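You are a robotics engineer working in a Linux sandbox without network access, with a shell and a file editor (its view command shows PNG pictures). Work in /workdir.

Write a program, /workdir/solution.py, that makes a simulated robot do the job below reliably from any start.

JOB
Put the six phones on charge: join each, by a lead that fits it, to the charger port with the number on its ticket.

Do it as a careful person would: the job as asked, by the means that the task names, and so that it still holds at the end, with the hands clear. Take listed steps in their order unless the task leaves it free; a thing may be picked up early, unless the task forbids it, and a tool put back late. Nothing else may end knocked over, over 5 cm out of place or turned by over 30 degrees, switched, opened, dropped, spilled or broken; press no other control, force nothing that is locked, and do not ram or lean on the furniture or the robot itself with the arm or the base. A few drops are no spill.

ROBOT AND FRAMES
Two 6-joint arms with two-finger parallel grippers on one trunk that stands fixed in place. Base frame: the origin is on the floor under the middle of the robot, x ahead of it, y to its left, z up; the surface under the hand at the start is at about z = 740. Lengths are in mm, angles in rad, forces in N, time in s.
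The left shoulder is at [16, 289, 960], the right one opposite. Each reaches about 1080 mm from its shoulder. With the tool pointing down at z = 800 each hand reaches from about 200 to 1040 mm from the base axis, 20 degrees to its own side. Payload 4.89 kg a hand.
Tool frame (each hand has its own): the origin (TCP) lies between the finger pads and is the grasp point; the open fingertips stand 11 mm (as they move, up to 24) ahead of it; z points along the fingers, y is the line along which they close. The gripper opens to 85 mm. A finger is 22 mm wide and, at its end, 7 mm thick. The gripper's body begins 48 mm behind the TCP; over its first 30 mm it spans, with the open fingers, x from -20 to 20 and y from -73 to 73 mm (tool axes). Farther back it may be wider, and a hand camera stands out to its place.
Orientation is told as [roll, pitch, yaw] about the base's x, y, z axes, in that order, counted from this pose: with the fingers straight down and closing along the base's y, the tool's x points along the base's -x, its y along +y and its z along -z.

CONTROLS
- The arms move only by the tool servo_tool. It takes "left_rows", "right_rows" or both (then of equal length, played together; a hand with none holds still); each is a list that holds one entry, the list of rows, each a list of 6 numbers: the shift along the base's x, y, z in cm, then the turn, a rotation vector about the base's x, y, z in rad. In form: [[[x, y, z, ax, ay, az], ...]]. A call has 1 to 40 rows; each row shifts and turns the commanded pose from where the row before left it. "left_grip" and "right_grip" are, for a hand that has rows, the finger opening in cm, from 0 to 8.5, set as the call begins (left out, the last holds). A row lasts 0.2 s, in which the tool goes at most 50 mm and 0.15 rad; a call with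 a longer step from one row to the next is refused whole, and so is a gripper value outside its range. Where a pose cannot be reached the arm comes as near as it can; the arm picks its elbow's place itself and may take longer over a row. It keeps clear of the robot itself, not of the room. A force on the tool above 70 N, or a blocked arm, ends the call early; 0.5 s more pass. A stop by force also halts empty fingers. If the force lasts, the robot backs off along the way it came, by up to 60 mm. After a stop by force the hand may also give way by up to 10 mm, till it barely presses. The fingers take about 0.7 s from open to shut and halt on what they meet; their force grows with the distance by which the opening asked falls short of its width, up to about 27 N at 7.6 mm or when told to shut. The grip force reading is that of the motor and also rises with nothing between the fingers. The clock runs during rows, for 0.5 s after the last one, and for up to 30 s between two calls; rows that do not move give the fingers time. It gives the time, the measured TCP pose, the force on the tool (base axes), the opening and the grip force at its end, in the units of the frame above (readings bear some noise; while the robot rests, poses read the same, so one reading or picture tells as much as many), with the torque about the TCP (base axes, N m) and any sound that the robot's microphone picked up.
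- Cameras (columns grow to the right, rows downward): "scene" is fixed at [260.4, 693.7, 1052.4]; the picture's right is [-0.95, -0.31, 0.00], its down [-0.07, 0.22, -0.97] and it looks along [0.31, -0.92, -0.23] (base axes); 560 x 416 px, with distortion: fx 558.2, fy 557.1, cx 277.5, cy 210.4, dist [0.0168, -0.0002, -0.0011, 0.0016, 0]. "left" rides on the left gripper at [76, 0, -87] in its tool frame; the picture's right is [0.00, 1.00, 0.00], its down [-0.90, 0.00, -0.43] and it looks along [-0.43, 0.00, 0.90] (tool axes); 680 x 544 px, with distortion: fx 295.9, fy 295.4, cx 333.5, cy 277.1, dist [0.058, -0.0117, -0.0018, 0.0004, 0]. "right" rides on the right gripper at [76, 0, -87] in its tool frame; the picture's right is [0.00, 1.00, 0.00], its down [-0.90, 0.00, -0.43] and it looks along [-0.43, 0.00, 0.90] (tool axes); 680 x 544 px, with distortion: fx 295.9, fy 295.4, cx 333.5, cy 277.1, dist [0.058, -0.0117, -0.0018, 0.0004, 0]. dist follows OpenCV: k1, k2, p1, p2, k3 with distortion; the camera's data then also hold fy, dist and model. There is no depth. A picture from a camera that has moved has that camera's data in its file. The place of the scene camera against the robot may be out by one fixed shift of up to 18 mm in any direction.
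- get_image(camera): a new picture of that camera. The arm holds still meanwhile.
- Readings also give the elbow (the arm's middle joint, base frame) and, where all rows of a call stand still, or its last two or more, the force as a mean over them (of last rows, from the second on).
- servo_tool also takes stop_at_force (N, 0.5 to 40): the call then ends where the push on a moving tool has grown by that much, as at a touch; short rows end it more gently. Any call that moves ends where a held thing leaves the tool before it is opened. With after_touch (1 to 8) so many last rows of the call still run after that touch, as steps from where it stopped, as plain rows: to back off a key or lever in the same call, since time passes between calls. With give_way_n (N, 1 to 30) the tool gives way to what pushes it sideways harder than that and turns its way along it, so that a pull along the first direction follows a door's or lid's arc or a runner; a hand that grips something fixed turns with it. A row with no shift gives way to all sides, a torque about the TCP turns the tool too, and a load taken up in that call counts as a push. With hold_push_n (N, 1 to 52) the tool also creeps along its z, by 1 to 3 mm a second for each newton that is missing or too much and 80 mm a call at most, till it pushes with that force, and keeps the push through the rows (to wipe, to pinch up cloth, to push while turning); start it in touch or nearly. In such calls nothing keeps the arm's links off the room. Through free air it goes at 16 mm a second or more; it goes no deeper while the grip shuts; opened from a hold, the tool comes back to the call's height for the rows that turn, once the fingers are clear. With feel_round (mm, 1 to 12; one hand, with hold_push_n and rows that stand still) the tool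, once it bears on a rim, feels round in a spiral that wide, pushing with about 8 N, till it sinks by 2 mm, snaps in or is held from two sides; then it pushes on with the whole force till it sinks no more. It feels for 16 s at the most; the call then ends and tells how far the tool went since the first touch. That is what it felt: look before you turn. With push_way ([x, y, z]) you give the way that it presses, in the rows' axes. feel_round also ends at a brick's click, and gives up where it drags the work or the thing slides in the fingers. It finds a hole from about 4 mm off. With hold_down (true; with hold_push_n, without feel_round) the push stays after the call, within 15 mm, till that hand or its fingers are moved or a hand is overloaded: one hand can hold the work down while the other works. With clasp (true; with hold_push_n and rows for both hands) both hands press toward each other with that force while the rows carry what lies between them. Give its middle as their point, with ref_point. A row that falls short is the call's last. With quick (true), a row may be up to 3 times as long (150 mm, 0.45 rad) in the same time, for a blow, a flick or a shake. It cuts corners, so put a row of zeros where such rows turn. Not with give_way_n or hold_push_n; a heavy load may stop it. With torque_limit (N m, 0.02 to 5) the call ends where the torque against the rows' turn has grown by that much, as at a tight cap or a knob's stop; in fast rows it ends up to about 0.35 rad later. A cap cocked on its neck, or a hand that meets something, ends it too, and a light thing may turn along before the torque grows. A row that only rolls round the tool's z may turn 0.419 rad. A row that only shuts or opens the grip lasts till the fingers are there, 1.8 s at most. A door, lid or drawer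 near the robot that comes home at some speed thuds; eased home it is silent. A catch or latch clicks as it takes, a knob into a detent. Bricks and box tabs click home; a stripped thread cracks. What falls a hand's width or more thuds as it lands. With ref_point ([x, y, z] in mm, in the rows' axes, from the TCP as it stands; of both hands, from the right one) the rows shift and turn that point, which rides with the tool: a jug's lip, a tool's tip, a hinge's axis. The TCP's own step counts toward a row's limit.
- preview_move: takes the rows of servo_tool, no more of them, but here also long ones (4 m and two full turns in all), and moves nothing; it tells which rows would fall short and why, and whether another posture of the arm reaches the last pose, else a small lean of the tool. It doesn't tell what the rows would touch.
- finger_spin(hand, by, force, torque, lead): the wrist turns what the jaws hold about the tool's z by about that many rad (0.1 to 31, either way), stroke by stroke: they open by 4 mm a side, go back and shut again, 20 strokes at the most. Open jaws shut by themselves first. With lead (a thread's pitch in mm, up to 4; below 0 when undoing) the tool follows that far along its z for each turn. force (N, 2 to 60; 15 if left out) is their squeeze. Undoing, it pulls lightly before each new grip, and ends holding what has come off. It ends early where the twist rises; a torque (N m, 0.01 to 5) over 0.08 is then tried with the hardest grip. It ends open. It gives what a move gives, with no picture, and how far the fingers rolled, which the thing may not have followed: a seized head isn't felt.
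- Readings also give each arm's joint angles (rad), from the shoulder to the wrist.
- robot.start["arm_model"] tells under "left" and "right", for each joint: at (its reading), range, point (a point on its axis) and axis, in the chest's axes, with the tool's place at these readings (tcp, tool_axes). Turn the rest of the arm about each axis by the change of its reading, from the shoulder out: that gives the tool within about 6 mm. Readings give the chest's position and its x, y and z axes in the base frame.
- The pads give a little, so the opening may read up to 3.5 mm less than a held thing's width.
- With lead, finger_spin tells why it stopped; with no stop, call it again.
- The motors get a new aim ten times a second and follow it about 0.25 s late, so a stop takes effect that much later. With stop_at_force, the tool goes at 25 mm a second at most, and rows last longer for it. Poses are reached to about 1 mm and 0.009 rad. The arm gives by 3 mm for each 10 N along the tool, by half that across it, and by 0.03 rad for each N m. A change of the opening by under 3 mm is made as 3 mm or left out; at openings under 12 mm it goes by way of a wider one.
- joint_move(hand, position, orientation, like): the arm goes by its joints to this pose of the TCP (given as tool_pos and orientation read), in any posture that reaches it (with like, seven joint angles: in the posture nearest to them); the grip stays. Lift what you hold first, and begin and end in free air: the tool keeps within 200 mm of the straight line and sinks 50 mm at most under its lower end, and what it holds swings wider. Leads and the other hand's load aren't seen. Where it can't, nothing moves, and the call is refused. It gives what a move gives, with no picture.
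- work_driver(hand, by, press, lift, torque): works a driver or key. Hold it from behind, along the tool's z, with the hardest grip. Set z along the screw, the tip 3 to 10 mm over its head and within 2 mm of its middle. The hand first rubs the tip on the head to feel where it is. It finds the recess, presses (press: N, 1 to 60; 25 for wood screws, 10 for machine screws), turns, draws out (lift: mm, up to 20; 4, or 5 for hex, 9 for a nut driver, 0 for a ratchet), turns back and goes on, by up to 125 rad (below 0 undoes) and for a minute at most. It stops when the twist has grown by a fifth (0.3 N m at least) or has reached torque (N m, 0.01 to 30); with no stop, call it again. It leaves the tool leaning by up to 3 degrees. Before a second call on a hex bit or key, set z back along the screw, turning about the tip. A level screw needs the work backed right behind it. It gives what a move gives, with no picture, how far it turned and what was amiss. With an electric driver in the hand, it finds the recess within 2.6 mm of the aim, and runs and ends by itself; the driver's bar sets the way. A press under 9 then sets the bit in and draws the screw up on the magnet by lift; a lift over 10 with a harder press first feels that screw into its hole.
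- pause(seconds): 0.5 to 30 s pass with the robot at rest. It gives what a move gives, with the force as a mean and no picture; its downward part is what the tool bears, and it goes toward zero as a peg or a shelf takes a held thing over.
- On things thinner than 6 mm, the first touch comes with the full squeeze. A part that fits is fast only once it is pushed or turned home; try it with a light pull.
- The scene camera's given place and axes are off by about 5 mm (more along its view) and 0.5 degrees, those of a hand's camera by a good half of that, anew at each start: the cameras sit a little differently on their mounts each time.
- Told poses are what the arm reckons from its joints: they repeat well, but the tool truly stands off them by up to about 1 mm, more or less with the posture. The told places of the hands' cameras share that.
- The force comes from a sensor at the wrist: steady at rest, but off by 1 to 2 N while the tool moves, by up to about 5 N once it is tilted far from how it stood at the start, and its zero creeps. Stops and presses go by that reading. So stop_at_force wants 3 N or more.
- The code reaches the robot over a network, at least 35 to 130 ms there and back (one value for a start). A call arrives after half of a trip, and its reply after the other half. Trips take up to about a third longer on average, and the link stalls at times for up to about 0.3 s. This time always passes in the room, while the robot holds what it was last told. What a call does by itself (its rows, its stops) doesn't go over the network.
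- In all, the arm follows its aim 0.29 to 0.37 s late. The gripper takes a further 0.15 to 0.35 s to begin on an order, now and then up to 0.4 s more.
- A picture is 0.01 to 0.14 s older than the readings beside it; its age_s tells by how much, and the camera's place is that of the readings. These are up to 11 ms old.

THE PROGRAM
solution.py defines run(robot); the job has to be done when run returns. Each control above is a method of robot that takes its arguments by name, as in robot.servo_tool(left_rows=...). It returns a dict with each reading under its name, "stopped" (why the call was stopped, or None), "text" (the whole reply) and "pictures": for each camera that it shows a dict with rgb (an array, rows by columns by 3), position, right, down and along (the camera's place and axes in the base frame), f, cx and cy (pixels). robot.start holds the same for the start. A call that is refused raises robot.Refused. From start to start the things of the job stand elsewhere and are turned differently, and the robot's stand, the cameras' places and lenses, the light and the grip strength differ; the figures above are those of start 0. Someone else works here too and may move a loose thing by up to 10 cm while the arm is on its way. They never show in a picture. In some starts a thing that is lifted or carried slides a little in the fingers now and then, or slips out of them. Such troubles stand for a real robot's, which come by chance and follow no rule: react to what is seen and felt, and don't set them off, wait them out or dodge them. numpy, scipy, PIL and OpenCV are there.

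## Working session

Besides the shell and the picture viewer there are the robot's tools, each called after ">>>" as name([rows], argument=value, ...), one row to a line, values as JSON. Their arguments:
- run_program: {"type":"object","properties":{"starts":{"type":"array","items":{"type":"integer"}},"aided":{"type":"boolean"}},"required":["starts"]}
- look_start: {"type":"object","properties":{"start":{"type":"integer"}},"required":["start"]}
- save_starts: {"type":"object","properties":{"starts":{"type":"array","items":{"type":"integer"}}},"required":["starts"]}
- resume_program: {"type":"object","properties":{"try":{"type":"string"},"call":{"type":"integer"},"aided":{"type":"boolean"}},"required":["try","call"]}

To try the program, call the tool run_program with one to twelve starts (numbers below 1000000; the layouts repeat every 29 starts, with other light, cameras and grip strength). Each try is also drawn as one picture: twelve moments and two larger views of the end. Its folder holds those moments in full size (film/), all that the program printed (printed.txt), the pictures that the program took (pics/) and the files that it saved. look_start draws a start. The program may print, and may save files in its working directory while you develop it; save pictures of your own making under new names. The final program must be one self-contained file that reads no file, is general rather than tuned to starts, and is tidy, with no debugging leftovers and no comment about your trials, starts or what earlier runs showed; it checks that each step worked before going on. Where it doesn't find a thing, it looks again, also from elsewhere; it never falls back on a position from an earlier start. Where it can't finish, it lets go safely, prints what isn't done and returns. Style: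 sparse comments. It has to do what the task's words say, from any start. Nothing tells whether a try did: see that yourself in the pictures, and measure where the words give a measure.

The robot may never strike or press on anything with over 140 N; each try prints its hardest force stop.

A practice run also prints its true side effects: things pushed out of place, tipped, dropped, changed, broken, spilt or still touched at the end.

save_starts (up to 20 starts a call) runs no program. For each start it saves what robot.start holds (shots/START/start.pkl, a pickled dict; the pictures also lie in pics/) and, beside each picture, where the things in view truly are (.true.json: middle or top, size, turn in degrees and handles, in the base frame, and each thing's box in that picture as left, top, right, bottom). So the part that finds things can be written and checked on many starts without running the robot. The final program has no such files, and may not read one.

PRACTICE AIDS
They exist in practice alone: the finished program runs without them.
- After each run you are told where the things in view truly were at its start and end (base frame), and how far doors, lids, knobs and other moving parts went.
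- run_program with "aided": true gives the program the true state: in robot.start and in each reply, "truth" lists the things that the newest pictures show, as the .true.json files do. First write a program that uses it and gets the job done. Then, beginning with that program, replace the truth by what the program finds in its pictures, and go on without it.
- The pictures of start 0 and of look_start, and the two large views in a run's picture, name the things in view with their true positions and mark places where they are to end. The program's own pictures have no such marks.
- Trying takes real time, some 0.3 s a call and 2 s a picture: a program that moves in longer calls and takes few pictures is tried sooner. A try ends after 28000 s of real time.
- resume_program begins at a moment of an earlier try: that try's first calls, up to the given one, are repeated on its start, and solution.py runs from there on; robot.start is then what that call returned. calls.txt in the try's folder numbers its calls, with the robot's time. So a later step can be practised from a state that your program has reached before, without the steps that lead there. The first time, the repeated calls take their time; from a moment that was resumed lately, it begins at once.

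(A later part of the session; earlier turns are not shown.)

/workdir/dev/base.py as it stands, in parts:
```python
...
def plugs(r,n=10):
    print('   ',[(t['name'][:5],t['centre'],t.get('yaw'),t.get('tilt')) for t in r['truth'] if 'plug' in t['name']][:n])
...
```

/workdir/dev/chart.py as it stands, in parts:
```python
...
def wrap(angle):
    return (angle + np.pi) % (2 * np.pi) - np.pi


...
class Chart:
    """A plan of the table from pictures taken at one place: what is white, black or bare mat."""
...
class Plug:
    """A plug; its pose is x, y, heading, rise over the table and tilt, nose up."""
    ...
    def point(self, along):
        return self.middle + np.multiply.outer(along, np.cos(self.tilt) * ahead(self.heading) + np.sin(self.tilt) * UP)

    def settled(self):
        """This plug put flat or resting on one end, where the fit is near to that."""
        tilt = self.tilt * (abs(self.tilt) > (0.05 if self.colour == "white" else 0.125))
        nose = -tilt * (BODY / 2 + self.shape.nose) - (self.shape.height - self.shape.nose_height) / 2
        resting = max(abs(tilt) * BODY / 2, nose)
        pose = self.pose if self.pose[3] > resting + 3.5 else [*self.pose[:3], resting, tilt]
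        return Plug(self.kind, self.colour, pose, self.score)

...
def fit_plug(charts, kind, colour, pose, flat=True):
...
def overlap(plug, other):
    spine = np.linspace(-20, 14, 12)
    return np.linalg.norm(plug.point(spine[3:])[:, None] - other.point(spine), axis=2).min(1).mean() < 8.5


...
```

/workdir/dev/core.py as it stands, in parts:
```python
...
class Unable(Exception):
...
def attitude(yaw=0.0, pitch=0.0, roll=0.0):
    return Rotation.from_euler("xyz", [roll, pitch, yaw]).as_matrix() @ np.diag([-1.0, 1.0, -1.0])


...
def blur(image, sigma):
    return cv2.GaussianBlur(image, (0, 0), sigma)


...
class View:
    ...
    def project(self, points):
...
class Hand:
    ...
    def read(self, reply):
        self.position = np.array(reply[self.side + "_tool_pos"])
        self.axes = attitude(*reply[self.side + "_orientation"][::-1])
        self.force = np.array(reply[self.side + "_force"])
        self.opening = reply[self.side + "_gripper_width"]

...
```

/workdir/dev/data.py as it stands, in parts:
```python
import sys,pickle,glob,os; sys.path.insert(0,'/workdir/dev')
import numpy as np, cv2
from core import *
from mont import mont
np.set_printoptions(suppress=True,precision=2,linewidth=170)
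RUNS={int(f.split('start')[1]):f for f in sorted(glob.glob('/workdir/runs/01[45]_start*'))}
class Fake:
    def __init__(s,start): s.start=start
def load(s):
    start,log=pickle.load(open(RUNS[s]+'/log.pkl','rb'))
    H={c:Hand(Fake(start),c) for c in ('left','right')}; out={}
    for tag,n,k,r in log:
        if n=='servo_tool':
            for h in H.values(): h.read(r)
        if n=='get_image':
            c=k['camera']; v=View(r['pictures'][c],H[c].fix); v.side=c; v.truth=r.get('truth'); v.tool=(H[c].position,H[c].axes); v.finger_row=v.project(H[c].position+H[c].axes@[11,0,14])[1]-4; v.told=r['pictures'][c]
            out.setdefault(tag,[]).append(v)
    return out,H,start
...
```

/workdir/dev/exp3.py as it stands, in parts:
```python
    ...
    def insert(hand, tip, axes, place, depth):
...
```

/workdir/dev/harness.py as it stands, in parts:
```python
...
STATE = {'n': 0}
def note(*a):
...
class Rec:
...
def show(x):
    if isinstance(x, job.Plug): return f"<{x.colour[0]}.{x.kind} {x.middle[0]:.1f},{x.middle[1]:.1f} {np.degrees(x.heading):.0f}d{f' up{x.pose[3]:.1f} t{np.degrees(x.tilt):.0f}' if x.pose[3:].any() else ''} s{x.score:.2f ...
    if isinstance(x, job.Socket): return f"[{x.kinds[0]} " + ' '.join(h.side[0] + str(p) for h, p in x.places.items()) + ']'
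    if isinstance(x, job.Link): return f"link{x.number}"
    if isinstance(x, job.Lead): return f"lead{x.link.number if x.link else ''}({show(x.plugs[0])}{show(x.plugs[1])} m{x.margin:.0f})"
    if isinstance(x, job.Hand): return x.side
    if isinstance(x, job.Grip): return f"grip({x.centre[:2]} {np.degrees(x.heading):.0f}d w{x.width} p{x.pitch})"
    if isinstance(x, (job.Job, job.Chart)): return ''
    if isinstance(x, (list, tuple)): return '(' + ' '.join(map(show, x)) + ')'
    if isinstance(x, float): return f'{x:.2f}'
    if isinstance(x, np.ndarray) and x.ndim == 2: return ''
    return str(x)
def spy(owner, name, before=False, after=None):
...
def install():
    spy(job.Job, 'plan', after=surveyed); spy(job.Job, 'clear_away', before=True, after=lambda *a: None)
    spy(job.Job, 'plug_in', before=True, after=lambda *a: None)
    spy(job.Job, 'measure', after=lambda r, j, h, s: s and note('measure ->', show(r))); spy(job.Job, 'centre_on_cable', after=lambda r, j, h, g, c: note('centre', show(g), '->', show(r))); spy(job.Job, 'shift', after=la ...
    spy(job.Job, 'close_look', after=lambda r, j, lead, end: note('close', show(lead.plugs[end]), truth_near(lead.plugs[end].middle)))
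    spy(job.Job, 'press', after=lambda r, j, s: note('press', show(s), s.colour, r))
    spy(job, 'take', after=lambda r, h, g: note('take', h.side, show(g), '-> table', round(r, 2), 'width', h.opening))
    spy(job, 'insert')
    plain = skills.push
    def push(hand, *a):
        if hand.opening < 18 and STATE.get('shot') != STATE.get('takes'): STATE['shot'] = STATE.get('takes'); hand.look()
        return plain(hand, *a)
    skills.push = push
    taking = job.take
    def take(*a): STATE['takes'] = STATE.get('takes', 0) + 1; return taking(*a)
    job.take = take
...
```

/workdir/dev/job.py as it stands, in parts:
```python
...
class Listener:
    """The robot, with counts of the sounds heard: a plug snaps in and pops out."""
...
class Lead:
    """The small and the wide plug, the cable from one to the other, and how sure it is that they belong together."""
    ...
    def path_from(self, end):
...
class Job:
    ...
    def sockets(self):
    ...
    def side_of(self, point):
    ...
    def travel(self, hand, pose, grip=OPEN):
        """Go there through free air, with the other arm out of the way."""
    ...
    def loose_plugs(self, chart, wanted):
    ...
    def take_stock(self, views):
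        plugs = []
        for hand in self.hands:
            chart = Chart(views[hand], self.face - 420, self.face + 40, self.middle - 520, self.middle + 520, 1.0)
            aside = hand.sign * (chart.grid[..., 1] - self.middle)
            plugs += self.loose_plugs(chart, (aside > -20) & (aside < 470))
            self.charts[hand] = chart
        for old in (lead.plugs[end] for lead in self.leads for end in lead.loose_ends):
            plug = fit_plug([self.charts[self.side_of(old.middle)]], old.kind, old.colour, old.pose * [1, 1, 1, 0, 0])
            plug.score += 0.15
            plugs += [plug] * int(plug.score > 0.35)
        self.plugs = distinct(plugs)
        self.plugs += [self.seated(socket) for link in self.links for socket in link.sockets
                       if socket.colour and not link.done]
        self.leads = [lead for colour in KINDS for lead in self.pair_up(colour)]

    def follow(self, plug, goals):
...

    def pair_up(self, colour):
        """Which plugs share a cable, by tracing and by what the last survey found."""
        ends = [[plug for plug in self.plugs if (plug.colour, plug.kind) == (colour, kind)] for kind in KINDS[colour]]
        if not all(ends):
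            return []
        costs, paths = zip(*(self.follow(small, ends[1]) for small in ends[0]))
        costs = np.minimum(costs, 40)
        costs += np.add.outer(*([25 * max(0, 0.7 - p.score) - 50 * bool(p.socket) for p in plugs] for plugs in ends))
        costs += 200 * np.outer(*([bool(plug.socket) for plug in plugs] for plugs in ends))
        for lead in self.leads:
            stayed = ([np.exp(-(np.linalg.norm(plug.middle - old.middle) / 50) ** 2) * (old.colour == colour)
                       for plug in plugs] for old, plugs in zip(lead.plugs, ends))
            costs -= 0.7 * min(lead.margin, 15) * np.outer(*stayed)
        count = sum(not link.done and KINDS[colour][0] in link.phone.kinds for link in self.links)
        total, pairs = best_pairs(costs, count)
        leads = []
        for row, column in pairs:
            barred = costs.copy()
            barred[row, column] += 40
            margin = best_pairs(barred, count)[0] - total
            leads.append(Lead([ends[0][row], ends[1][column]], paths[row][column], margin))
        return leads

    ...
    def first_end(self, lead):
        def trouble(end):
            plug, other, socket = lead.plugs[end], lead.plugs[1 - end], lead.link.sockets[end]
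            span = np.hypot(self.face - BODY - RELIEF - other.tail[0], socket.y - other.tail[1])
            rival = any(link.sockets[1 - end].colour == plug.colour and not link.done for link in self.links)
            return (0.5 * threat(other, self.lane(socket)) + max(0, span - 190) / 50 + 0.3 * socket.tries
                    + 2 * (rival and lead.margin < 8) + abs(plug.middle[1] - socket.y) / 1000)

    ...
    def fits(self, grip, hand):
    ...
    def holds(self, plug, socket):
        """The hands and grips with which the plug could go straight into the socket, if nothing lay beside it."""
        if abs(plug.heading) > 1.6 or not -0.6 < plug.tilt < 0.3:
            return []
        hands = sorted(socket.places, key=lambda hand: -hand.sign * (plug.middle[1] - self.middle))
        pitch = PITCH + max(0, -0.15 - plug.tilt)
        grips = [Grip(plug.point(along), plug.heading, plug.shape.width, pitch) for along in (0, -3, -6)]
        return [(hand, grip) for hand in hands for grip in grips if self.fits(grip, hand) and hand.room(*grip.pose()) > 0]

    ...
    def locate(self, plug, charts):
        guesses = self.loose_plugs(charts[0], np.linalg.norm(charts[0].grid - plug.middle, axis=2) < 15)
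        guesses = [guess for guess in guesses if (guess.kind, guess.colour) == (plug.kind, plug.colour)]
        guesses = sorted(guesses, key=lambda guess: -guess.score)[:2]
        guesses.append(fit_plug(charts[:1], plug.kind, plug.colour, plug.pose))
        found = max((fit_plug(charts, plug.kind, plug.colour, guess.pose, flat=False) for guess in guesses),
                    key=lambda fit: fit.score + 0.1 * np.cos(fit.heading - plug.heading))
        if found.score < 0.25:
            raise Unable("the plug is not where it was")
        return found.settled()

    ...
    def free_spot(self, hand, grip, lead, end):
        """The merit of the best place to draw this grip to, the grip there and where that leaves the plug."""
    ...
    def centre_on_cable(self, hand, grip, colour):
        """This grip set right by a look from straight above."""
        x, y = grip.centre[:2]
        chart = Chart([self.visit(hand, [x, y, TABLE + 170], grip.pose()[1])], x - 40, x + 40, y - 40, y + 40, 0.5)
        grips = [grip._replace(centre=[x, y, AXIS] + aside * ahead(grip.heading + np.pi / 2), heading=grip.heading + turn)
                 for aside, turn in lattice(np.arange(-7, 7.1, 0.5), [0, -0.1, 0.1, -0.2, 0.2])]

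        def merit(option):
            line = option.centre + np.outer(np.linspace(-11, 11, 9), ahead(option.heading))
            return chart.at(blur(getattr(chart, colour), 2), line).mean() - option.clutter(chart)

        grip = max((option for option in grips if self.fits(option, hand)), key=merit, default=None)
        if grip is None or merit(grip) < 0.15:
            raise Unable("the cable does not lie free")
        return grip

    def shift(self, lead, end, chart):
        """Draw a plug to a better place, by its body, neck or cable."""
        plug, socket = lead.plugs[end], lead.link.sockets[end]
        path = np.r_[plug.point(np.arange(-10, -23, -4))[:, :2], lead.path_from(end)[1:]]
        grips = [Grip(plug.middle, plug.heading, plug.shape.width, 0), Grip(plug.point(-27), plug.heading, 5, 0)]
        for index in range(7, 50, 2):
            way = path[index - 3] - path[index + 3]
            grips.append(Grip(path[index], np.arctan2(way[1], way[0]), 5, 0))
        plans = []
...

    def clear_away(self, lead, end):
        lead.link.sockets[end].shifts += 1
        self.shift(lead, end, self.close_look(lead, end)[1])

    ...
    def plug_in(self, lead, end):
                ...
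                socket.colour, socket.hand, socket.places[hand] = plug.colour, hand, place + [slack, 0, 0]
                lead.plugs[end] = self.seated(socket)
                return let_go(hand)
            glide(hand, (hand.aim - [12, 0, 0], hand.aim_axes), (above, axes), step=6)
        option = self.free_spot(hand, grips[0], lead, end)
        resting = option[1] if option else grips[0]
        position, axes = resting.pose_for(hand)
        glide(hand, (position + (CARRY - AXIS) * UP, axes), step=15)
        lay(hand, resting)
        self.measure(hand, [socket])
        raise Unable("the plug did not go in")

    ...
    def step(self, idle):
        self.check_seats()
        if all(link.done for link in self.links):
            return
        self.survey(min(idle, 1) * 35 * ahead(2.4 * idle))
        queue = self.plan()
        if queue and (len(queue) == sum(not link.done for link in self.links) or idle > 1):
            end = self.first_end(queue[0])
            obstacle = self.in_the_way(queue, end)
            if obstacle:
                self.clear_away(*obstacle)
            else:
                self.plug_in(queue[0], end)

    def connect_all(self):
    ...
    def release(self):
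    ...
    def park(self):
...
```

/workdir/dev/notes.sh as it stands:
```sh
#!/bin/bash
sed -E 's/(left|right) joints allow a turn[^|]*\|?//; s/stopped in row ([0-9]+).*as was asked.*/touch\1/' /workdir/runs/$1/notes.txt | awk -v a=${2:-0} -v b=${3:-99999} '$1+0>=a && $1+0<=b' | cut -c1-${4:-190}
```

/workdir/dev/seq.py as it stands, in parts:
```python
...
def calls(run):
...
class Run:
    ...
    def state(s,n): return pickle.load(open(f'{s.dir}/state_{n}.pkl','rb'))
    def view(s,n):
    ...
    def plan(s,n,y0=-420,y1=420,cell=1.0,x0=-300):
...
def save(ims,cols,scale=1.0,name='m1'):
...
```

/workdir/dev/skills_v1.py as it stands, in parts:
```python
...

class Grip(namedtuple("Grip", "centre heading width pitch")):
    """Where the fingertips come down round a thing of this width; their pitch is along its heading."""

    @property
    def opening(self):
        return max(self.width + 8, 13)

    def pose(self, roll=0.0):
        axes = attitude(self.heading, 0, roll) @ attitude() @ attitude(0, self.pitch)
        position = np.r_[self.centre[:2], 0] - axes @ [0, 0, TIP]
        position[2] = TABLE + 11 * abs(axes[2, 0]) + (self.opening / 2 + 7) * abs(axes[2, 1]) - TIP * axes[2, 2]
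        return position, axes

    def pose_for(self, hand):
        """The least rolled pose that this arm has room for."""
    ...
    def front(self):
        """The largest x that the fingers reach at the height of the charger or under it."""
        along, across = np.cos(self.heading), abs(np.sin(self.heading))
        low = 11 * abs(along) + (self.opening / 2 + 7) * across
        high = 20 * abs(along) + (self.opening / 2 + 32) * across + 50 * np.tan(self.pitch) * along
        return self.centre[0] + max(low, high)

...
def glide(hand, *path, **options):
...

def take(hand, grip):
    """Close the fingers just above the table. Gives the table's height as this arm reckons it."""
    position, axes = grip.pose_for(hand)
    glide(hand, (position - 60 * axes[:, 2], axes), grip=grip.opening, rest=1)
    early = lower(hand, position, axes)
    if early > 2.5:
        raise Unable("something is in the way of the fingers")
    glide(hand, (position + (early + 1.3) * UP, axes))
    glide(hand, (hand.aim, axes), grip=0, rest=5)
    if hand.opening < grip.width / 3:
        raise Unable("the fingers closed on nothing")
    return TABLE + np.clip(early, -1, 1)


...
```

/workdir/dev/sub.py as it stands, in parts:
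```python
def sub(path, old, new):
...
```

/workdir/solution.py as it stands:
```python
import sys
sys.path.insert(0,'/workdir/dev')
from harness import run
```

```bash
cd /workdir/dev; cat > z1.py <<'EOF'
from seq import *
R=Run(sys.argv[1]); print(R.states[:16])
ns=[int(a) for a in sys.argv[4:]]
save([R.plan(n,int(sys.argv[2]),int(sys.argv[3]),0.7) for n in ns],4)
EOF
./notes.sh 023_start25 40 330 200 | grep -v '   \. ' | cut -c1-150 | grep -v 'link[2356] '
```

```text
44 survey 12 plugs cpu 11 order 1:m40 3:m40 6:m40 4:m40 2:m40 5:m40
44       link1 lead1(<w.flat 850.2,-9.7 -26d s0.83><w.wide 827.6,-56.1 -26d s0.85> m40)
44       link4 lead4(<b.round 805.7,96.2 5d s0.72><b.wide 809.7,46.4 3d s0.74> m40)
44 clear_away <-  lead4(<b.round 805.7,96.2 5d s0.72><b.wide 809.7,46.4 3d s0.74> m40) 0
50 close <b.round 805.7,96.2 5d s0.56> TRUE round [809.0, 97.0, 744.0] 5d t0
56 take left grip([805.7  96.2] 5d w9 p0) -> table 740.5 width 8.8
61 shift -> <b.round 797.7,120.2 0d s1.00>
67 survey 12 plugs cpu 19 order 1:m40 3:m40 6:m40 4:m40 2:m40 5:m40
67       link1 lead1(<w.flat 850.5,-9.7 -26d s0.98><w.wide 827.6,-56.1 -26d s0.99> m40)
67       link4 lead4(<b.round 798.0,119.1 5d s0.83><b.wide 809.7,46.4 3d s0.86> m40)
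67 clear_away <-  lead4(<b.round 798.0,119.1 5d s0.83><b.wide 809.7,46.4 3d s0.86> m40) 1
73 close <b.wide 809.5,46.5 3d s0.66> TRUE wide  [809.0, 47.0, 745.0] 3d t4
79 take left grip([809.5  46.5] 3d w16 p0) -> table 740.1 width 16.0
84 shift -> <b.wide 761.5,94.5 0d s1.00>
90 survey 13 plugs cpu 26 order 1:m40 3:m40 6:m40 4:m40 2:m40 5:m40
90       link1 lead1(<w.flat 838.7,-4.0 -29d s1.03><w.wide 824.1,-53.9 -31d s1.04> m40)
90       link4 lead4(<b.round 796.3,119.7 10d s0.88><b.wide 772.0,95.5 24d s0.86> m40)
90       spare (<b.round 696.3,52.6 -147d s0.48>)
90 clear_away <-  lead4(<b.round 796.3,119.7 10d s0.88><b.wide 772.0,95.5 24d s0.86> m40) 1
96 close <b.wide 770.6,95.1 26d s0.53> TRUE wide  [771.0, 96.0, 746.0] 24d t5
98 centre grip([746.3  83.4] 26d w5 p0) -> grip([746.3  83.4] 20d w5 p0)
104 take left grip([746.3  83.4] 20d w5 p0) -> table 740.5 width 5.6
109 shift -> <b.wide 685.3,84.2 2d s1.00>
115 survey 12 plugs cpu 33 order 1:m40 3:m40 6:m40 2:m40 4:m40 5:m40
115       link1 lead1(<w.flat 792.6,18.1 -15d s0.85><w.wide 780.0,-36.4 -20d s0.84> m40)
115       link4 lead4(<b.round 736.7,96.3 13d s0.61><b.wide 711.3,104.2 16d s0.50> m40)
115 clear_away <-  lead5(<w.flat 728.1,-398.8 23d s0.91><w.wide 707.7,-351.2 23d s0.94> m40) 0
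121 close <w.flat 727.6,-398.1 24d s0.76> TRUE round [838.0, -284.0, 744.0] 3d t0
127 take right grip([ 727.6 -398.1] 24d w12 p0) -> table 740.6 width 12.4
132 shift -> <w.flat 735.6,-382.1 0d s1.00>
138 survey 12 plugs cpu 39 order 1:m40 3:m40 6:m40 2:m40 4:m40 5:m40
138       link1 lead1(<w.flat 792.6,18.1 -15d s1.01><w.wide 780.4,-36.2 -19d s1.01> m40)
138       link4 lead4(<b.round 736.5,95.7 13d s0.78><b.wide 711.4,103.9 18d s0.69> m40)
138 clear_away <-  lead5(<w.flat 736.5,-381.7 17d s0.88><w.wide 707.3,-351.6 22d s0.95> m40) 0
144 close <w.flat 736.0,-381.0 19d s0.77> TRUE round [838.0, -284.0, 744.0] 3d t0
150 take right grip([ 736. -381.] 19d w12 p0) -> table 740.7 width 12.4
155 shift -> <w.flat 760.0,-373.0 0d s1.00>
161 survey 12 plugs cpu 46 order 1:m40 3:m40 6:m40 2:m40 4:m40 5:m40
161       link1 lead1(<w.flat 792.4,17.9 -15d s1.01><w.wide 780.1,-36.6 -20d s1.02> m40)
161       link4 lead4(<b.round 736.3,95.7 14d s0.70><b.wide 711.2,104.3 17d s0.66> m40)
161 plug_in <-  lead1(<w.flat 792.4,17.9 -15d s1.01><w.wide 780.1,-36.6 -20d s1.02> m40) 0
167 close <w.flat 792.8,18.1 -15d s0.88> TRUE small [791.0, 18.0, 744.0] -15d t0
172 take left grip([792.8  18.1] -15d w12 p-0.35) -> table 740.57 width 12.4
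179 insert -> True
187 survey 12 plugs cpu 51 order 1:m40 3:m40 6:m40 2:m40 4:m40 5:m40
187       link1 lead1(<w.flat 883.4,74.6 0d s1.00 IN><w.wide 780.9,-36.4 -22d s1.00> m40)
187       link4 lead4(<b.round 736.3,96.1 12d s0.71><b.wide 726.7,111.0 10d s0.51> m40)
187 plug_in <-  lead1(<w.flat 883.4,74.6 0d s1.00 IN><w.wide 780.9,-36.4 -22d s1.00> m40) 1
193 close <w.wide 781.4,-36.4 -22d s0.83> TRUE wide  [781.0, -37.0, 745.0] -21d t0
198 take left grip([781.4 -36.4] -22d w16 p-0.35) -> table 740.27 width 16.0
204 insert -> True
212 survey 9 plugs cpu 55 order 3:m40 6:m40 2:m40 5:m40
212       spare (<b.wide 731.3,105.0 45d s0.65>)
218 survey 9 plugs cpu 57 order 3:m40 6:m40 2:m40 5:m40
218       spare (<b.wide 732.0,105.8 50d s0.55>)
224 survey 9 plugs cpu 59 order 3:m40 6:m40 2:m40 5:m40
224       spare (<b.wide 731.5,105.2 43d s0.50>)
224 clear_away <-  lead6(<b.round 837.2,-284.8 2d s0.90><b.wide 836.0,-232.8 2d s0.87> m40) 1
230 close <b.wide 834.5,-232.5 2d s0.68> TRUE wide  [834.0, -232.0, 744.0] 3d t0
236 take right grip([ 834.5 -232.5] 2d w16 p0) -> table 740.6 width 16.0
241 shift -> <b.wide 810.5,-256.5 0d s1.00>
247 survey 9 plugs cpu 64 order 3:m40 6:m40 2:m40 5:m40
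247       spare (<b.wide 731.3,105.3 47d s0.50>)
247 plug_in <-  lead3(<w.flat 809.1,-177.6 10d s0.85><w.wide 800.0,-126.4 11d s0.92> m40) 0
253 close <w.flat 808.3,-177.3 10d s0.83> TRUE small [807.0, -178.0, 744.0] 10d t0
258 take right grip([ 808.3 -177.3] 10d w12 p-0.35) -> table 740.77 width 12.8
265 insert -> True
273 survey 9 plugs cpu 68 order 3:m40 6:m40 2:m40 5:m40
273       spare (<b.wide 731.7,105.0 46d s0.55>)
279 survey 9 plugs cpu 71 order 3:m40 6:m40 2:m40 5:m40
279       spare (<b.wide 731.7,105.6 49d s0.56>)
285 survey 9 plugs cpu 74 order 3:m40 6:m40 2:m40 5:m40
285       spare (<b.wide 731.3,105.2 44d s0.51>)
285 plug_in <-  lead3(<w.flat 883.8,-210.3 0d s1.00 IN><w.wide 802.6,-127.2 22d s0.97> m40) 1
291 close <w.wide 801.6,-126.9 22d s0.81> TRUE wide  [801.0, -127.0, 744.0] 22d t0
296 take right grip([ 801.6 -126.9] 22d w16 p-0.35) -> table 740.67 width 16.0
303 insert -> True
311 survey 7 plugs cpu 77 order 6:m40 2:m40 5:m40
311       spare (<b.wide 731.5,105.0 46d s0.53>)
317 survey 7 plugs cpu 79 order 6:m40 2:m40 5:m40
317       spare (<b.wide 731.9,105.6 51d s0.55>)
323 survey 7 plugs cpu 81 order 6:m40 2:m40 5:m40
323       spare (<b.wide 731.2,104.8 43d s0.51>)
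323 plug_in <-  lead6(<b.round 836.7,-284.8 2d s0.90><b.wide 814.7,-255.7 -7d s0.86> m40) 0
329 close <b.round 836.7,-284.5 2d s0.60> TRUE round [838.0, -284.0, 744.0] 3d t0
```

```bash
cd /workdir/dev; python z1.py 023_start25 10 290 44 67 90 115 187 212 247 311
```

```text
[44, 67, 90, 115, 138, 161, 187, 212, 218, 224, 247, 273, 279, 285, 311, 317]
```

View /workdir/out/m1.png

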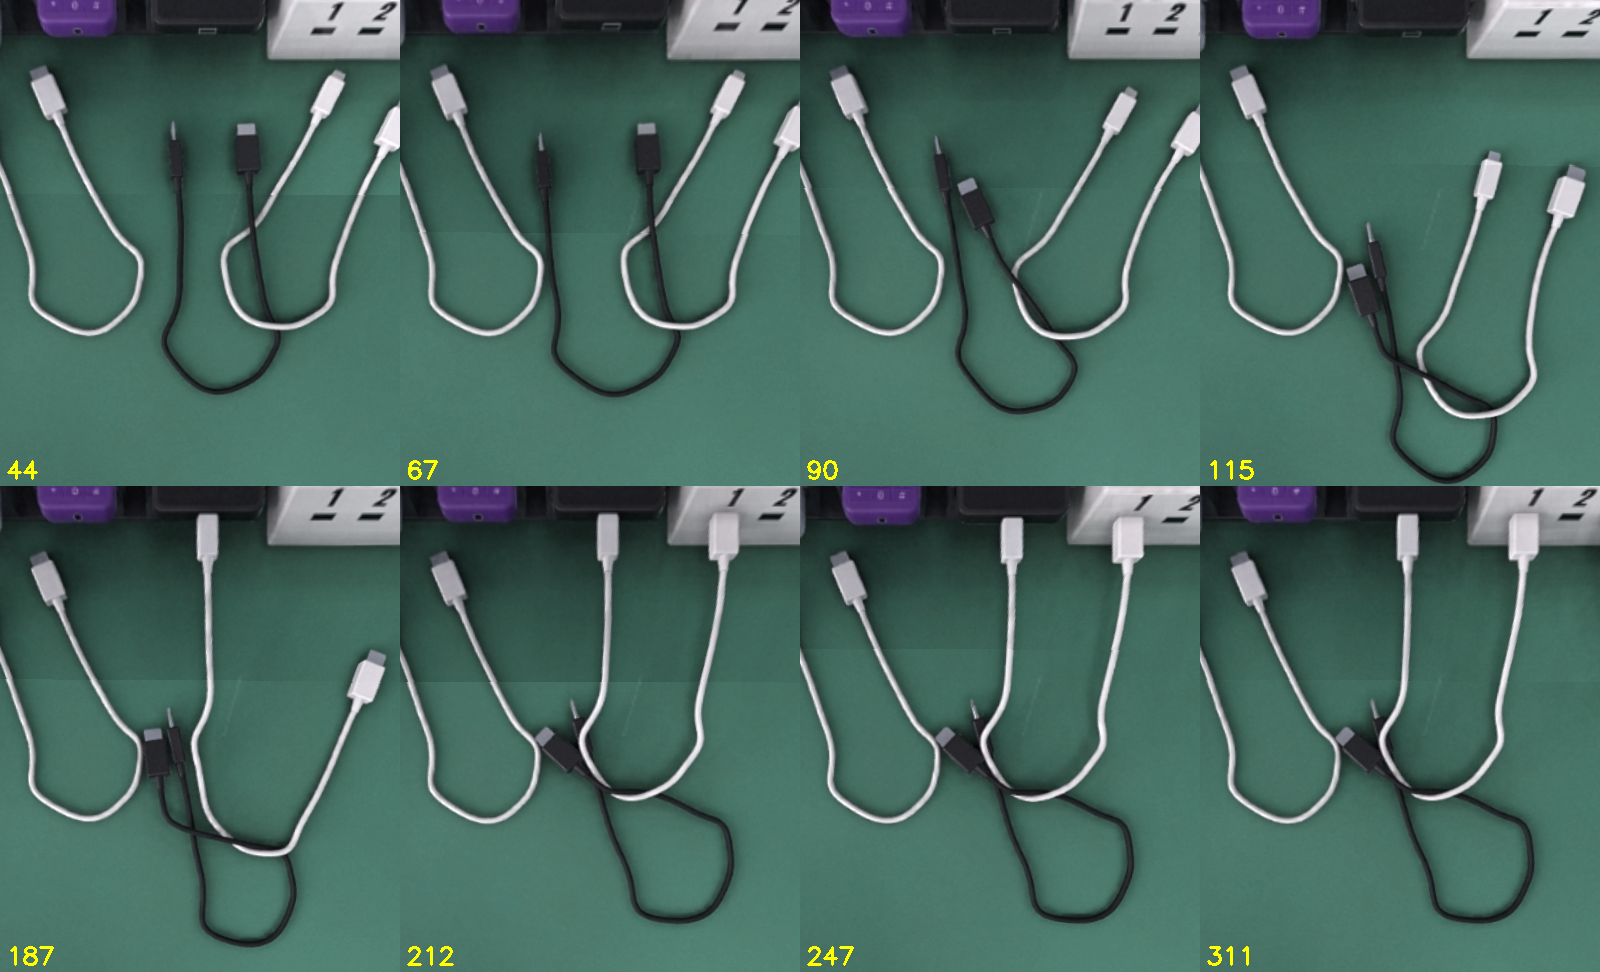

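```bash
cd /workdir/dev; cat > z2.py <<'EOF'
from seq import *
from harness import show
R=Run(sys.argv[1]); ims=[]
for arg in sys.argv[2:]:
    s,num,end=map(int,arg.split(':')); st=R.state(s); J=Job.__new__(Job); J.__dict__.update(st)
    lead=next(l for l in J.leads if l.link and l.link.number==num); plug=lead.plugs[end]; x,y,_=plug.middle
    V=[R.view(s+k) for k in (2,4,6)]; C=[Chart([v],x-90,x+90,y-90,y+90,0.5) for v in V][::-1]
    g=[q for q in J.loose_plugs(C[0],np.linalg.norm(C[0].grid-plug.middle,axis=2)<15) if q.kind==plug.kind]+[fit_plug(C[:1],plug.kind,plug.colour,plug.pose)]
    print(show(plug),[show(fit_plug(C,plug.kind,plug.colour,q.pose,flat=False)) for q in g])
    print([ (t['centre'],t.get('yaw'),t.get('tilt'),t.get('size')) for t in V[-1].truth if 'plug' in t['name'] and np.linalg.norm(t['centre']-plug.middle)<30])
    for v in V:
        u,w=v.project(plug.middle).astype(int); ims.append(cv2.resize(v.rgb[max(0,w-70):w+70,max(0,u-70):u+70],(350,350),interpolation=cv2.INTER_CUBIC))
save(ims,3)
EOF
python z2.py 023_start13 147:3:1 230:3:1
```

```text
<w.wide 723.3,-57.3 2d s0.72> ['<w.wide 722.3,-56.6 -3d up3.2 t-11 s0.71>', '<w.wide 722.2,-56.6 -3d up3.5 t-11 s0.72>', '<w.wide 722.5,-56.6 -3d up3.2 t-12 s0.72>']
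[([722.0, -56.0, 748.0], -92.0, 78, [16.0, 9.0, 44.0])]
<w.wide 685.7,-80.7 39d s0.41> ['<w.wide 683.9,-79.4 32d up2.2 t-3 s0.10>']
[([691.0, -82.0, 750.0], -76.0, 90, [16.0, 9.0, 44.0])]
```

View /workdir/out/m1.png

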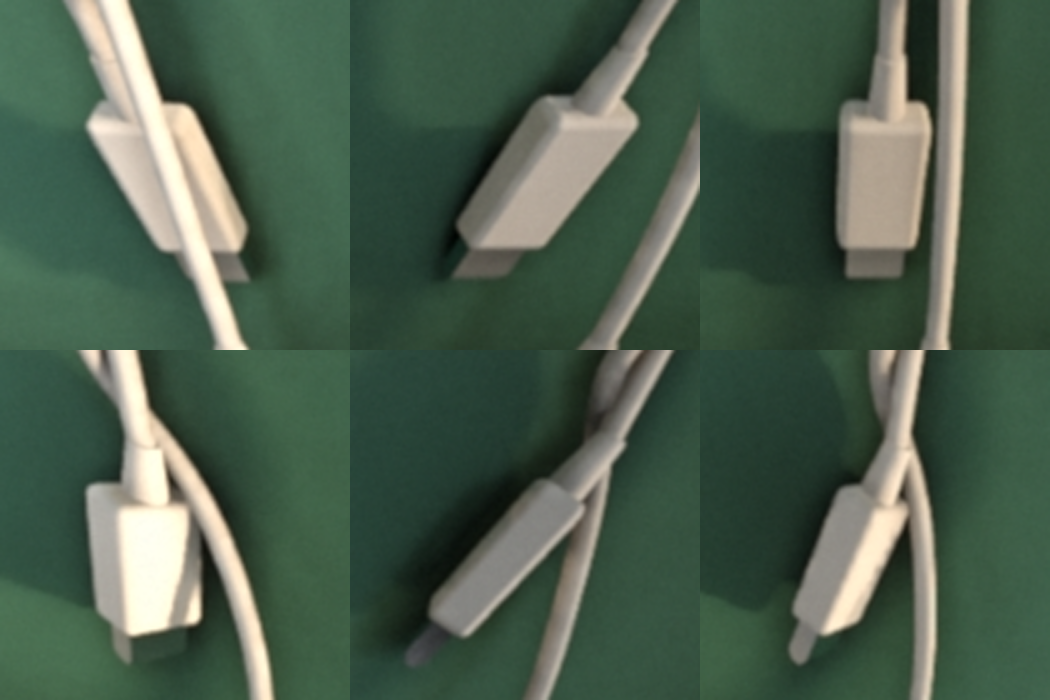

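```bash
cd /workdir/dev; cp job.py job_v2.py; cp skills.py skills_v2.py; cat sub.py; cat > /tmp/e1.py <<'EOF'
import sys; sys.path.insert(0,'/workdir/dev')
from sub import sub
sub('tracer.py','''    """Beam search along a plug's cable. Gives for each goal the cost of ending in it, and the path."""
''','''    """Beam search along a plug's cable. Gives each goal's cost and path, or without goals the best path of all."""
''')
sub('tracer.py','''    return [arrival[0] for arrival in arrivals], [path''','''    if not goals:
        return path(int((CABLE + RELIEF + BODY) / STRIDE) - 1, 0)
    return [arrival[0] for arrival in arrivals], [path''')
sub('skills.py','''class Grip(namedtuple("Grip", "centre heading width pitch")):
    """Where the fingertips come down round a thing of this width; their pitch is along its heading."""
''','''class Grip(namedtuple("Grip", "centre heading width pitch lean", defaults=[0.0])):
    """Where the fingertips come down round a thing of this width; they pitch along its heading and lean across it."""
''')
sub('skills.py','''attitude(self.heading, 0, roll) @''','''attitude(self.heading, 0, self.lean + roll) @''')
sub('skills.py','''(self.opening / 2 + 32) * across''','''(self.opening / 2 + 32 + 80 * abs(self.lean)) * across''')
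sub('skills.py','''        high = 20 * abs(along) + (self.opening / 2 + 32 + 80 * abs(self.lean)) * across + 50 * np.tan(self.pitch) * along
        return self.centre[0] + max(low, high)''','''        high = 20 * abs(along) + (self.opening / 2 + 32 + 80 * abs(self.lean)) * across
        return self.centre[0] + max(low, high + 50 * np.tan(self.pitch) * along)''')
sub('skills.py','''def take(hand, grip):
    """Close the fingers just above the table. Gives the table's height as this arm reckons it."""''','''def take(hand, grip, leeway=2.5):
    """Close the fingers just above the table or what lies on it. Gives the table's height as this arm reckons it."""''')
sub('skills.py','if early > 2.5:','if early > leeway:')
sub('skills.py','''(position + (early + 1.3) * UP, axes)''','''(position + min(early + 1.3, 4.8) * UP, axes)''')
sub('job.py','''        self.leads = [lead for colour in KINDS for lead in self.pair_up(colour)]
''','''        self.leads = [lead for colour in KINDS for lead in self.find_leads(colour)]
''')
sub('job.py','''    def pair_up(self, colour):
        """Which plugs share a cable, by tracing and by what the last survey found."""
''','''    def find_leads(self, colour):
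        """The leads of this colour; where plugs are missing, they are guessed from the cables of single ones."""
        count = sum(not link.done and KINDS[colour][0] in link.phone.kinds for link in self.links)
        leads = self.pair_up(colour, count)
        for plug in sorted(self.plugs, key=lambda plug: -plug.score):
            taken = any(overlap(plug, other) for lead in leads for other in lead.plugs)
            if plug.colour == colour and len(leads) < count and not taken:
                path, end = self.follow(plug, []), KINDS[colour].index(plug.kind)
                way = path[-1] - path[-7]
                hidden = Plug(KINDS[colour][1 - end], colour, [*path[-3], np.arctan2(way[1], way[0])], 0)
                order = -1 if end else 1
                leads.append(Lead([plug, hidden][::order], path[:-8][::order], 0))
        return leads

    def pair_up(self, colour, count):
        """Which plugs share a cable, by tracing and by what the last survey found."""
''')
sub('job.py','''        count = sum(not link.done and KINDS[colour][0] in link.phone.kinds for link in self.links)
        total, pairs''','''        total, pairs''')
sub('job.py','''                    + 2 * (rival and lead.margin < 8) + abs(plug.middle[1] - socket.y) / 1000)''','''                    + 2 * (rival and lead.margin < 8) + abs(plug.middle[1] - socket.y) / 1000 + (not plug.score))''')
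sub('job.py','''        if found.score < 0.25:
            raise Unable("the plug is not where it was")
        return found.settled()''','''        return found.settled() if found.score > 0.25 else Plug(plug.kind, plug.colour, plug.pose, 0)''')
sub('job.py','''        if abs(plug.heading) > 1.6 or not -0.6 < plug.tilt < 0.3:''','''        if not plug.score or abs(plug.heading) > 1.6 or not -0.6 < plug.tilt < 0.3:''')
old=open('/workdir/dev/job.py').read(); a=old.index('    def shift(self'); b=old.index('    def clear_away')
sub('job.py',old[a:b],'''    def handles(self, lead, end, chart):
        """The freest hold on the plug's body, its neck, the near and the far cable, each with its hand and drawback."""
        plug, nearer = lead.plugs[end], self.side_of(lead.plugs[end].middle)
        path = np.r_[plug.point(np.arange(-10, -23, -4))[:, :2], lead.path_from(end)[1:]]
        ways = path[4:47:2] - path[10:53:2]
        cable = [Grip(spot, heading, 5, 0) for spot, heading in zip(path[7::2], np.arctan2(ways[:, 1], ways[:, 0]))]
        body = [Grip(plug.point(along), plug.heading, plug.shape.width, 0) for along in (0, 7, -7, 14)]
        if chart.at(blur(getattr(chart, plug.colour), 4), plug.point([-6, 0, 6])).mean() < 0.4:
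            body = []
        neck = [Grip(plug.point(-27), plug.heading, 5, 0)]
        for rank, grips in enumerate((body, neck, cable[:4], cable[4:])):
            options = []
            for index, grip in enumerate(grips):
                grip = grip._replace(heading=wrap(grip.heading + np.pi * (abs(grip.heading) > 1.65)))
                clutter = grip.clutter(chart if rank < 3 else self.charts[nearer]) * (1 if rank else 0.55)
                options += [(4 * rank + 15 * clutter + 0.5 * index, hand, grip) for hand in self.hands
                            if clutter < 0.7 and self.fits(grip, hand)]
            if options:
                yield min(options, key=lambda option: option[0] - 3 * (option[1] is nearer))

    def put_down(self, hand, grip, socket):
        """Lay the held thing there; a plug that is held on edge is tipped over."""
        if 6 < hand.opening < grip.width - 2.5:
            leaning = [grip._replace(lean=side * 0.7 * (-1) ** socket.shifts) for side in (1, -1)]
            grip = next((option for option in leaning if self.fits(option, hand)), grip)
        lay(hand, grip)

    def shift(self, lead, end, chart):
        """Draw a plug to a better place; repeated shifts go by other holds."""
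        plug, socket = lead.plugs[end], lead.link.sockets[end]
        plans = []
        for drawback, hand, grip in self.handles(lead, end, chart):
            option = self.free_spot(hand, grip, lead, end)
            if option:
                plans.append((drawback - option[0], hand, grip) + option[1:])
        plans.sort(key=lambda plan: plan[0])
        first = (socket.shifts - 1) // 2 % max(len(plans), 1)
        for _, hand, grip, moved, spot in plans[first:] + plans[:first]:
            grip = self.centre_on_cable(hand, grip, plug.colour) if grip.width == 5 else grip
            if grip:
                position, axes = grip.pose_for(hand)
                self.travel(hand, (position + 80 * UP, axes))
                take(hand, grip, 2.5 if grip.width == 5 else 5)
                glide(hand, (hand.aim + 6 * UP, axes))
                self.put_down(hand, moved, socket)
                lead.plugs[end] = spot
                return
        raise Unable("no free hold on the lead")

''')
sub('job.py','''        """This grip set right by a look from straight above."""''','''        """This grip set right by a look from straight above, if the cable lies free there."""''')
sub('job.py','''        if grip is None or merit(grip) < 0.15:
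            raise Unable("the cable does not lie free")
        return grip''','''        return grip if grip and merit(grip) > 0.15 else None''')
sub('job.py','''        lay(hand, resting)''','''        self.put_down(hand, resting, socket)''')
sub('job.py','''        if queue and (len(queue) == sum(not link.done for link in self.links) or idle > 1):''','''        clear = sum(lead.margin > 0 for lead in queue) == sum(not link.done for link in self.links)
        if queue and (clear or idle > 1):''')
sub('harness.py',"lambda r, h, g: note('take'","lambda r, h, g, *a: note('take'")
sub('harness.py','p{x.pitch})"','p{x.pitch:.2f} l{x.lean})"')
sub('harness.py',"    spy(job, 'insert')\n","    spy(job, 'insert'); spy(job, 'lay', after=lambda r, h, g: note('lay', show(g)))\n")
EOF
python /tmp/e1.py; cat >> harness.py <<'EOF'
def resume(robot):
    """Carry on from the saved state whose arm readings match."""
    import glob, json
    install(); t0 = time.time()
    for path in open('/workdir/dev/resume.txt').read().split():
        st = pickle.load(open('/workdir/runs/' + path, 'rb'))
        if all(np.abs(h.position - robot.start[h.side + '_tool_pos']).max() < 0.3 for h in st['hands']):
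            log = {}
            with open('/workdir/runs/' + os.path.dirname(path) + '/calls.pkl', 'rb') as f:
                try:
                    while 1: c = pickle.load(f); log[c[0]] = c[3].get('time')
                except EOFError: pass
            STATE['n'] = int(path.split('_')[-1][:-4])
            if abs(log[STATE['n']] - robot.start['time']) < 3: break
    else: return print('no state', robot.start['time'])
    j = job.Job.__new__(job.Job); j.__dict__.update(st); j.robot = job.Listener(Rec(robot)); j.charts = {}
    for h in j.hands: h.robot = j.robot
    for s in j.sockets: s.tries = min(s.tries, 1)
    exec(open('/workdir/dev/tweak.py').read())
    try: j.connect_all(); j.release(); j.park()
    except Exception: note(traceback.format_exc()); print(traceback.format_exc()[-400:])
    print(path, 'undone', [l.number for l in j.links if not l.done], 'calls', STATE['n'], 'real', round(time.time() - t0))
EOF
cat > resume.txt <<'EOF'
023_start13/state_147.pkl 023_start13/state_230.pkl 023_start25/state_212.pkl
EOF
cat > tweak.py <<'EOF'
for l in j.links:
    if l.number in (2,4,5) and 'start13' in path:
        for s in l.sockets: s.tries = 9
EOF
printf "import sys\nsys.path.insert(0,'/workdir/dev')\nfrom harness import resume as run\n" > stub_resume.py; cp stub_resume.py ../solution.py; sed -n '228,232p' ../runs/023_start13/calls.txt | cut -c1-120; cat t9.py
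```

```text
def sub(path, old, new):
    s=open(path).read(); assert s.count(old)==1,(path,old[:60],s.count(old)); open(path,'w').write(s.replace(old,new))
228 339.4 s servo_tool
229 339.5 s get_image
230 339.6 s get_image
231 344.2 s servo_tool
232 344.3 s get_image
from data import *
from data import load as load0
import job, harness, time
from job import *
from harness import show
for s in sorted(RUNS):
    V,H,st=load0(s); face,yc=layout(s); j=Job.__new__(Job); j.hands=j.left,j.right=H['left'],H['right']; j.face,j.middle=face-.7,yc; j.right.wall=yc-520; j.leads=[]; j.charts={}; j.links=[]
    for k,y,kind in ((2,315,'flat'),(4,230,'round'),(1,148,'flat'),(3,-148,'flat'),(6,-230,'round'),(5,-315,'flat')):
        l=Link(k,Socket(yc+y,(kind,)),Socket(yc+105-30*k,('wide',))); j.links.append(l)
        for so in l.sockets: so.places={h:np.array([face-.7,so.y,772]) for h in j.hands if j.serves(h,so)}
    j.take_stock({j.left:[V['far'][0],V['near'][0]],j.right:[V['far'][1],V['near'][1]]}); t1=time.time(); out=[]
    job.take=job.glide=job.lay=lambda *a,**k:None; j.travel=lambda *a:None; j.centre_on_cable=lambda h,g,c:g
    for it in range(30):
        j.leads=[l for l in j.leads if l.loose_ends]
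        for l in j.leads: l.link=None
        q=j.plan()
        if not q: break
        e=j.first_end(q[0]); ob=j.in_the_way(q,e)
        if ob:
            l,f=ob; p=l.plugs[f]; l.link.sockets[f].shifts+=1; c=j.charts[j.side_of(p.middle)]
            try:
                j.shift(l,f,c); d=l.plugs[f].middle-p.middle; out.append(f"s{l.link.number}{'aw'[f]}({d[0]:.0f},{d[1]:.0f})")
            except Unable as ex: out.append(f"s{l.link.number}{'aw'[f]}FAIL")
        else:
            so=q[0].link.sockets[e]; so.colour=q[0].plugs[e].colour; q[0].plugs[e]=j.seated(so); out.append(f"{q[0].link.number}{'aw'[e]}")
    print(s,' '.join(out),round(time.time()-t1,1))
```

>>> resume_program(try="023_start13", call=230, aided=true)

```text
start 13: the program ran to its end; ended at 340 s after 0 calls; force stops 0; side effects: none; picture: runs/024_start13/film.png
truly, at the start (base frame, mm): white charging lead middle [646.0, 264.0, 742.0]; wide plug middle [726.0, 199.0, 744.0], turned -115.0 degrees; small flat plug middle [746.0, 246.0, 744.0], turned -115.0 degrees; black charging lead middle [649.0, 102.0, 742.0]; wide plug middle [749.0, 76.0, 744.0], turned -90.0 degrees; round pin plug middle [751.0, 128.0, 744.0], turned -90.0 degrees; white charging lead middle [594.0, -63.0, 743.0]; wide plug middle [697.0, -58.0, 744.0], turned -73.0 degrees; small flat plug middle [681.0, -9.0, 744.0], turned -73.0 degrees; white charging lead middle [563.0, -131.0, 743.0]; wide plug middle [663.0, -110.0, 745.0], turned -93.0 degrees; small flat plug middle [660.0, -162.0, 744.0], turned -93.0 degrees; black charging lead middle [601.0, -318.0, 742.0]; wide plug middle [681.0, -255.0, 744.0], turned -66.0 degrees; round pin plug middle [705.0, -301.0, 744.0], turned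 -66.0 degrees; white charging lead middle [560.0, -415.0, 742.0]
truly, at the end (base frame, mm): white charging lead middle [646.0, 264.0, 742.0]; wide plug middle [726.0, 199.0, 744.0], turned -115.0 degrees; small flat plug middle [746.0, 246.0, 744.0], turned -115.0 degrees; black charging lead middle [649.0, 102.0, 742.0]; wide plug middle [749.0, 76.0, 744.0], turned -90.0 degrees; round pin plug middle [751.0, 128.0, 744.0], turned -90.0 degrees; white charging lead middle [676.0, -39.0, 760.0]; wide plug middle [765.0, -45.0, 772.0], turned -90.0 degrees; small flat plug middle [764.0, 27.0, 772.0], turned -90.0 degrees; white charging lead middle [644.0, -203.0, 752.0]; wide plug middle [691.0, -82.0, 750.0], turned -76.0 degrees; small flat plug middle [764.0, -268.0, 772.0], turned -90.0 degrees; black charging lead middle [672.0, -273.0, 756.0]; wide plug middle [765.0, -195.0, 772.0], turned -90.0 degrees; round pin plug middle [768.0, -350.0, 772.0], turned -90.0 degrees; white charging lead middle [560.0, -415.0, 742.0]
no state 339.6
```

```bash
cd /workdir/dev; python - <<'EOF'
from seq import *
R=Run('023_start13'); print(R.calls[230][3].keys(), R.calls[230][3].get('time'), R.calls[228][3].get('time'))
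print([ (h.position, R.calls[230][3].get(h.side+'_tool_pos')) for h in R.state(230)['hands']])
EOF
```

```text
dict_keys(['stopped', 'text', 'taken', 'truth', 'pictures']) None 339.4
[(array([632.4,  84.4, 911.1]), None), (array([ 632.7, -275.8,  909.4]), None)]
```

```bash
cd /workdir/dev; python - <<'EOF'
from sub import sub
sub('harness.py',"if all(np.abs(h.position - robot.start[h.side + '_tool_pos']).max() < 0.3 for h in st['hands']):","if all(np.abs(h.position - robot.start[h.side + '_tool_pos']).max() < 1.5 for h in st['hands']):")
sub('harness.py',"abs(log[STATE['n']] - robot.start['time']) < 3","abs(log[STATE['n'] - 2] - robot.start['time']) < 3")
EOF
```

```text
(no output)
```

>>> resume_program(try="023_start13", call=230, aided=true)

```text
start 13: the program ran to its end; ended at 1112 s after 499 calls; force stops 0; side effects: none; picture: runs/025_start13/film.png
truly, at the start (base frame, mm): white charging lead middle [646.0, 264.0, 742.0]; wide plug middle [726.0, 199.0, 744.0], turned -115.0 degrees; small flat plug middle [746.0, 246.0, 744.0], turned -115.0 degrees; black charging lead middle [649.0, 102.0, 742.0]; wide plug middle [749.0, 76.0, 744.0], turned -90.0 degrees; round pin plug middle [751.0, 128.0, 744.0], turned -90.0 degrees; white charging lead middle [594.0, -63.0, 743.0]; wide plug middle [697.0, -58.0, 744.0], turned -73.0 degrees; small flat plug middle [681.0, -9.0, 744.0], turned -73.0 degrees; white charging lead middle [563.0, -131.0, 743.0]; wide plug middle [663.0, -110.0, 745.0], turned -93.0 degrees; small flat plug middle [660.0, -162.0, 744.0], turned -93.0 degrees; black charging lead middle [601.0, -318.0, 742.0]; wide plug middle [681.0, -255.0, 744.0], turned -66.0 degrees; round pin plug middle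 [705.0, -301.0, 744.0], turned -66.0 degrees; white charging lead middle [560.0, -415.0, 742.0]
truly, at the end (base frame, mm): white charging lead middle [695.0, 60.0, 765.0]; wide plug middle [765.0, -75.0, 772.0], turned -90.0 degrees; small flat plug middle [763.0, 195.0, 772.0], turned -90.0 degrees; black charging lead middle [686.0, -13.0, 762.0]; wide plug middle [765.0, -135.0, 772.0], turned -91.0 degrees; round pin plug middle [768.0, 110.0, 772.0], turned -90.0 degrees; white charging lead middle [668.0, -21.0, 754.0]; wide plug middle [764.0, -47.0, 771.0], turned -83.0 degrees; small flat plug middle [764.0, 27.0, 772.0], turned -90.0 degrees; white charging lead middle [673.0, -190.0, 756.0]; wide plug middle [765.0, -105.0, 772.0], turned -90.0 degrees; small flat plug middle [764.0, -268.0, 772.0], turned -90.0 degrees; black charging lead middle [672.0, -273.0, 755.0]; wide plug middle [765.0, -195.0, 772.0], turned -89.0 degrees; round pin plug middle [768.0, -350.0, 772.0], turned -90.0 degrees; white charging lead middle [694.0, -299.0, 764.0]
023_start13/state_230.pkl undone [] calls 729 real 1411
```

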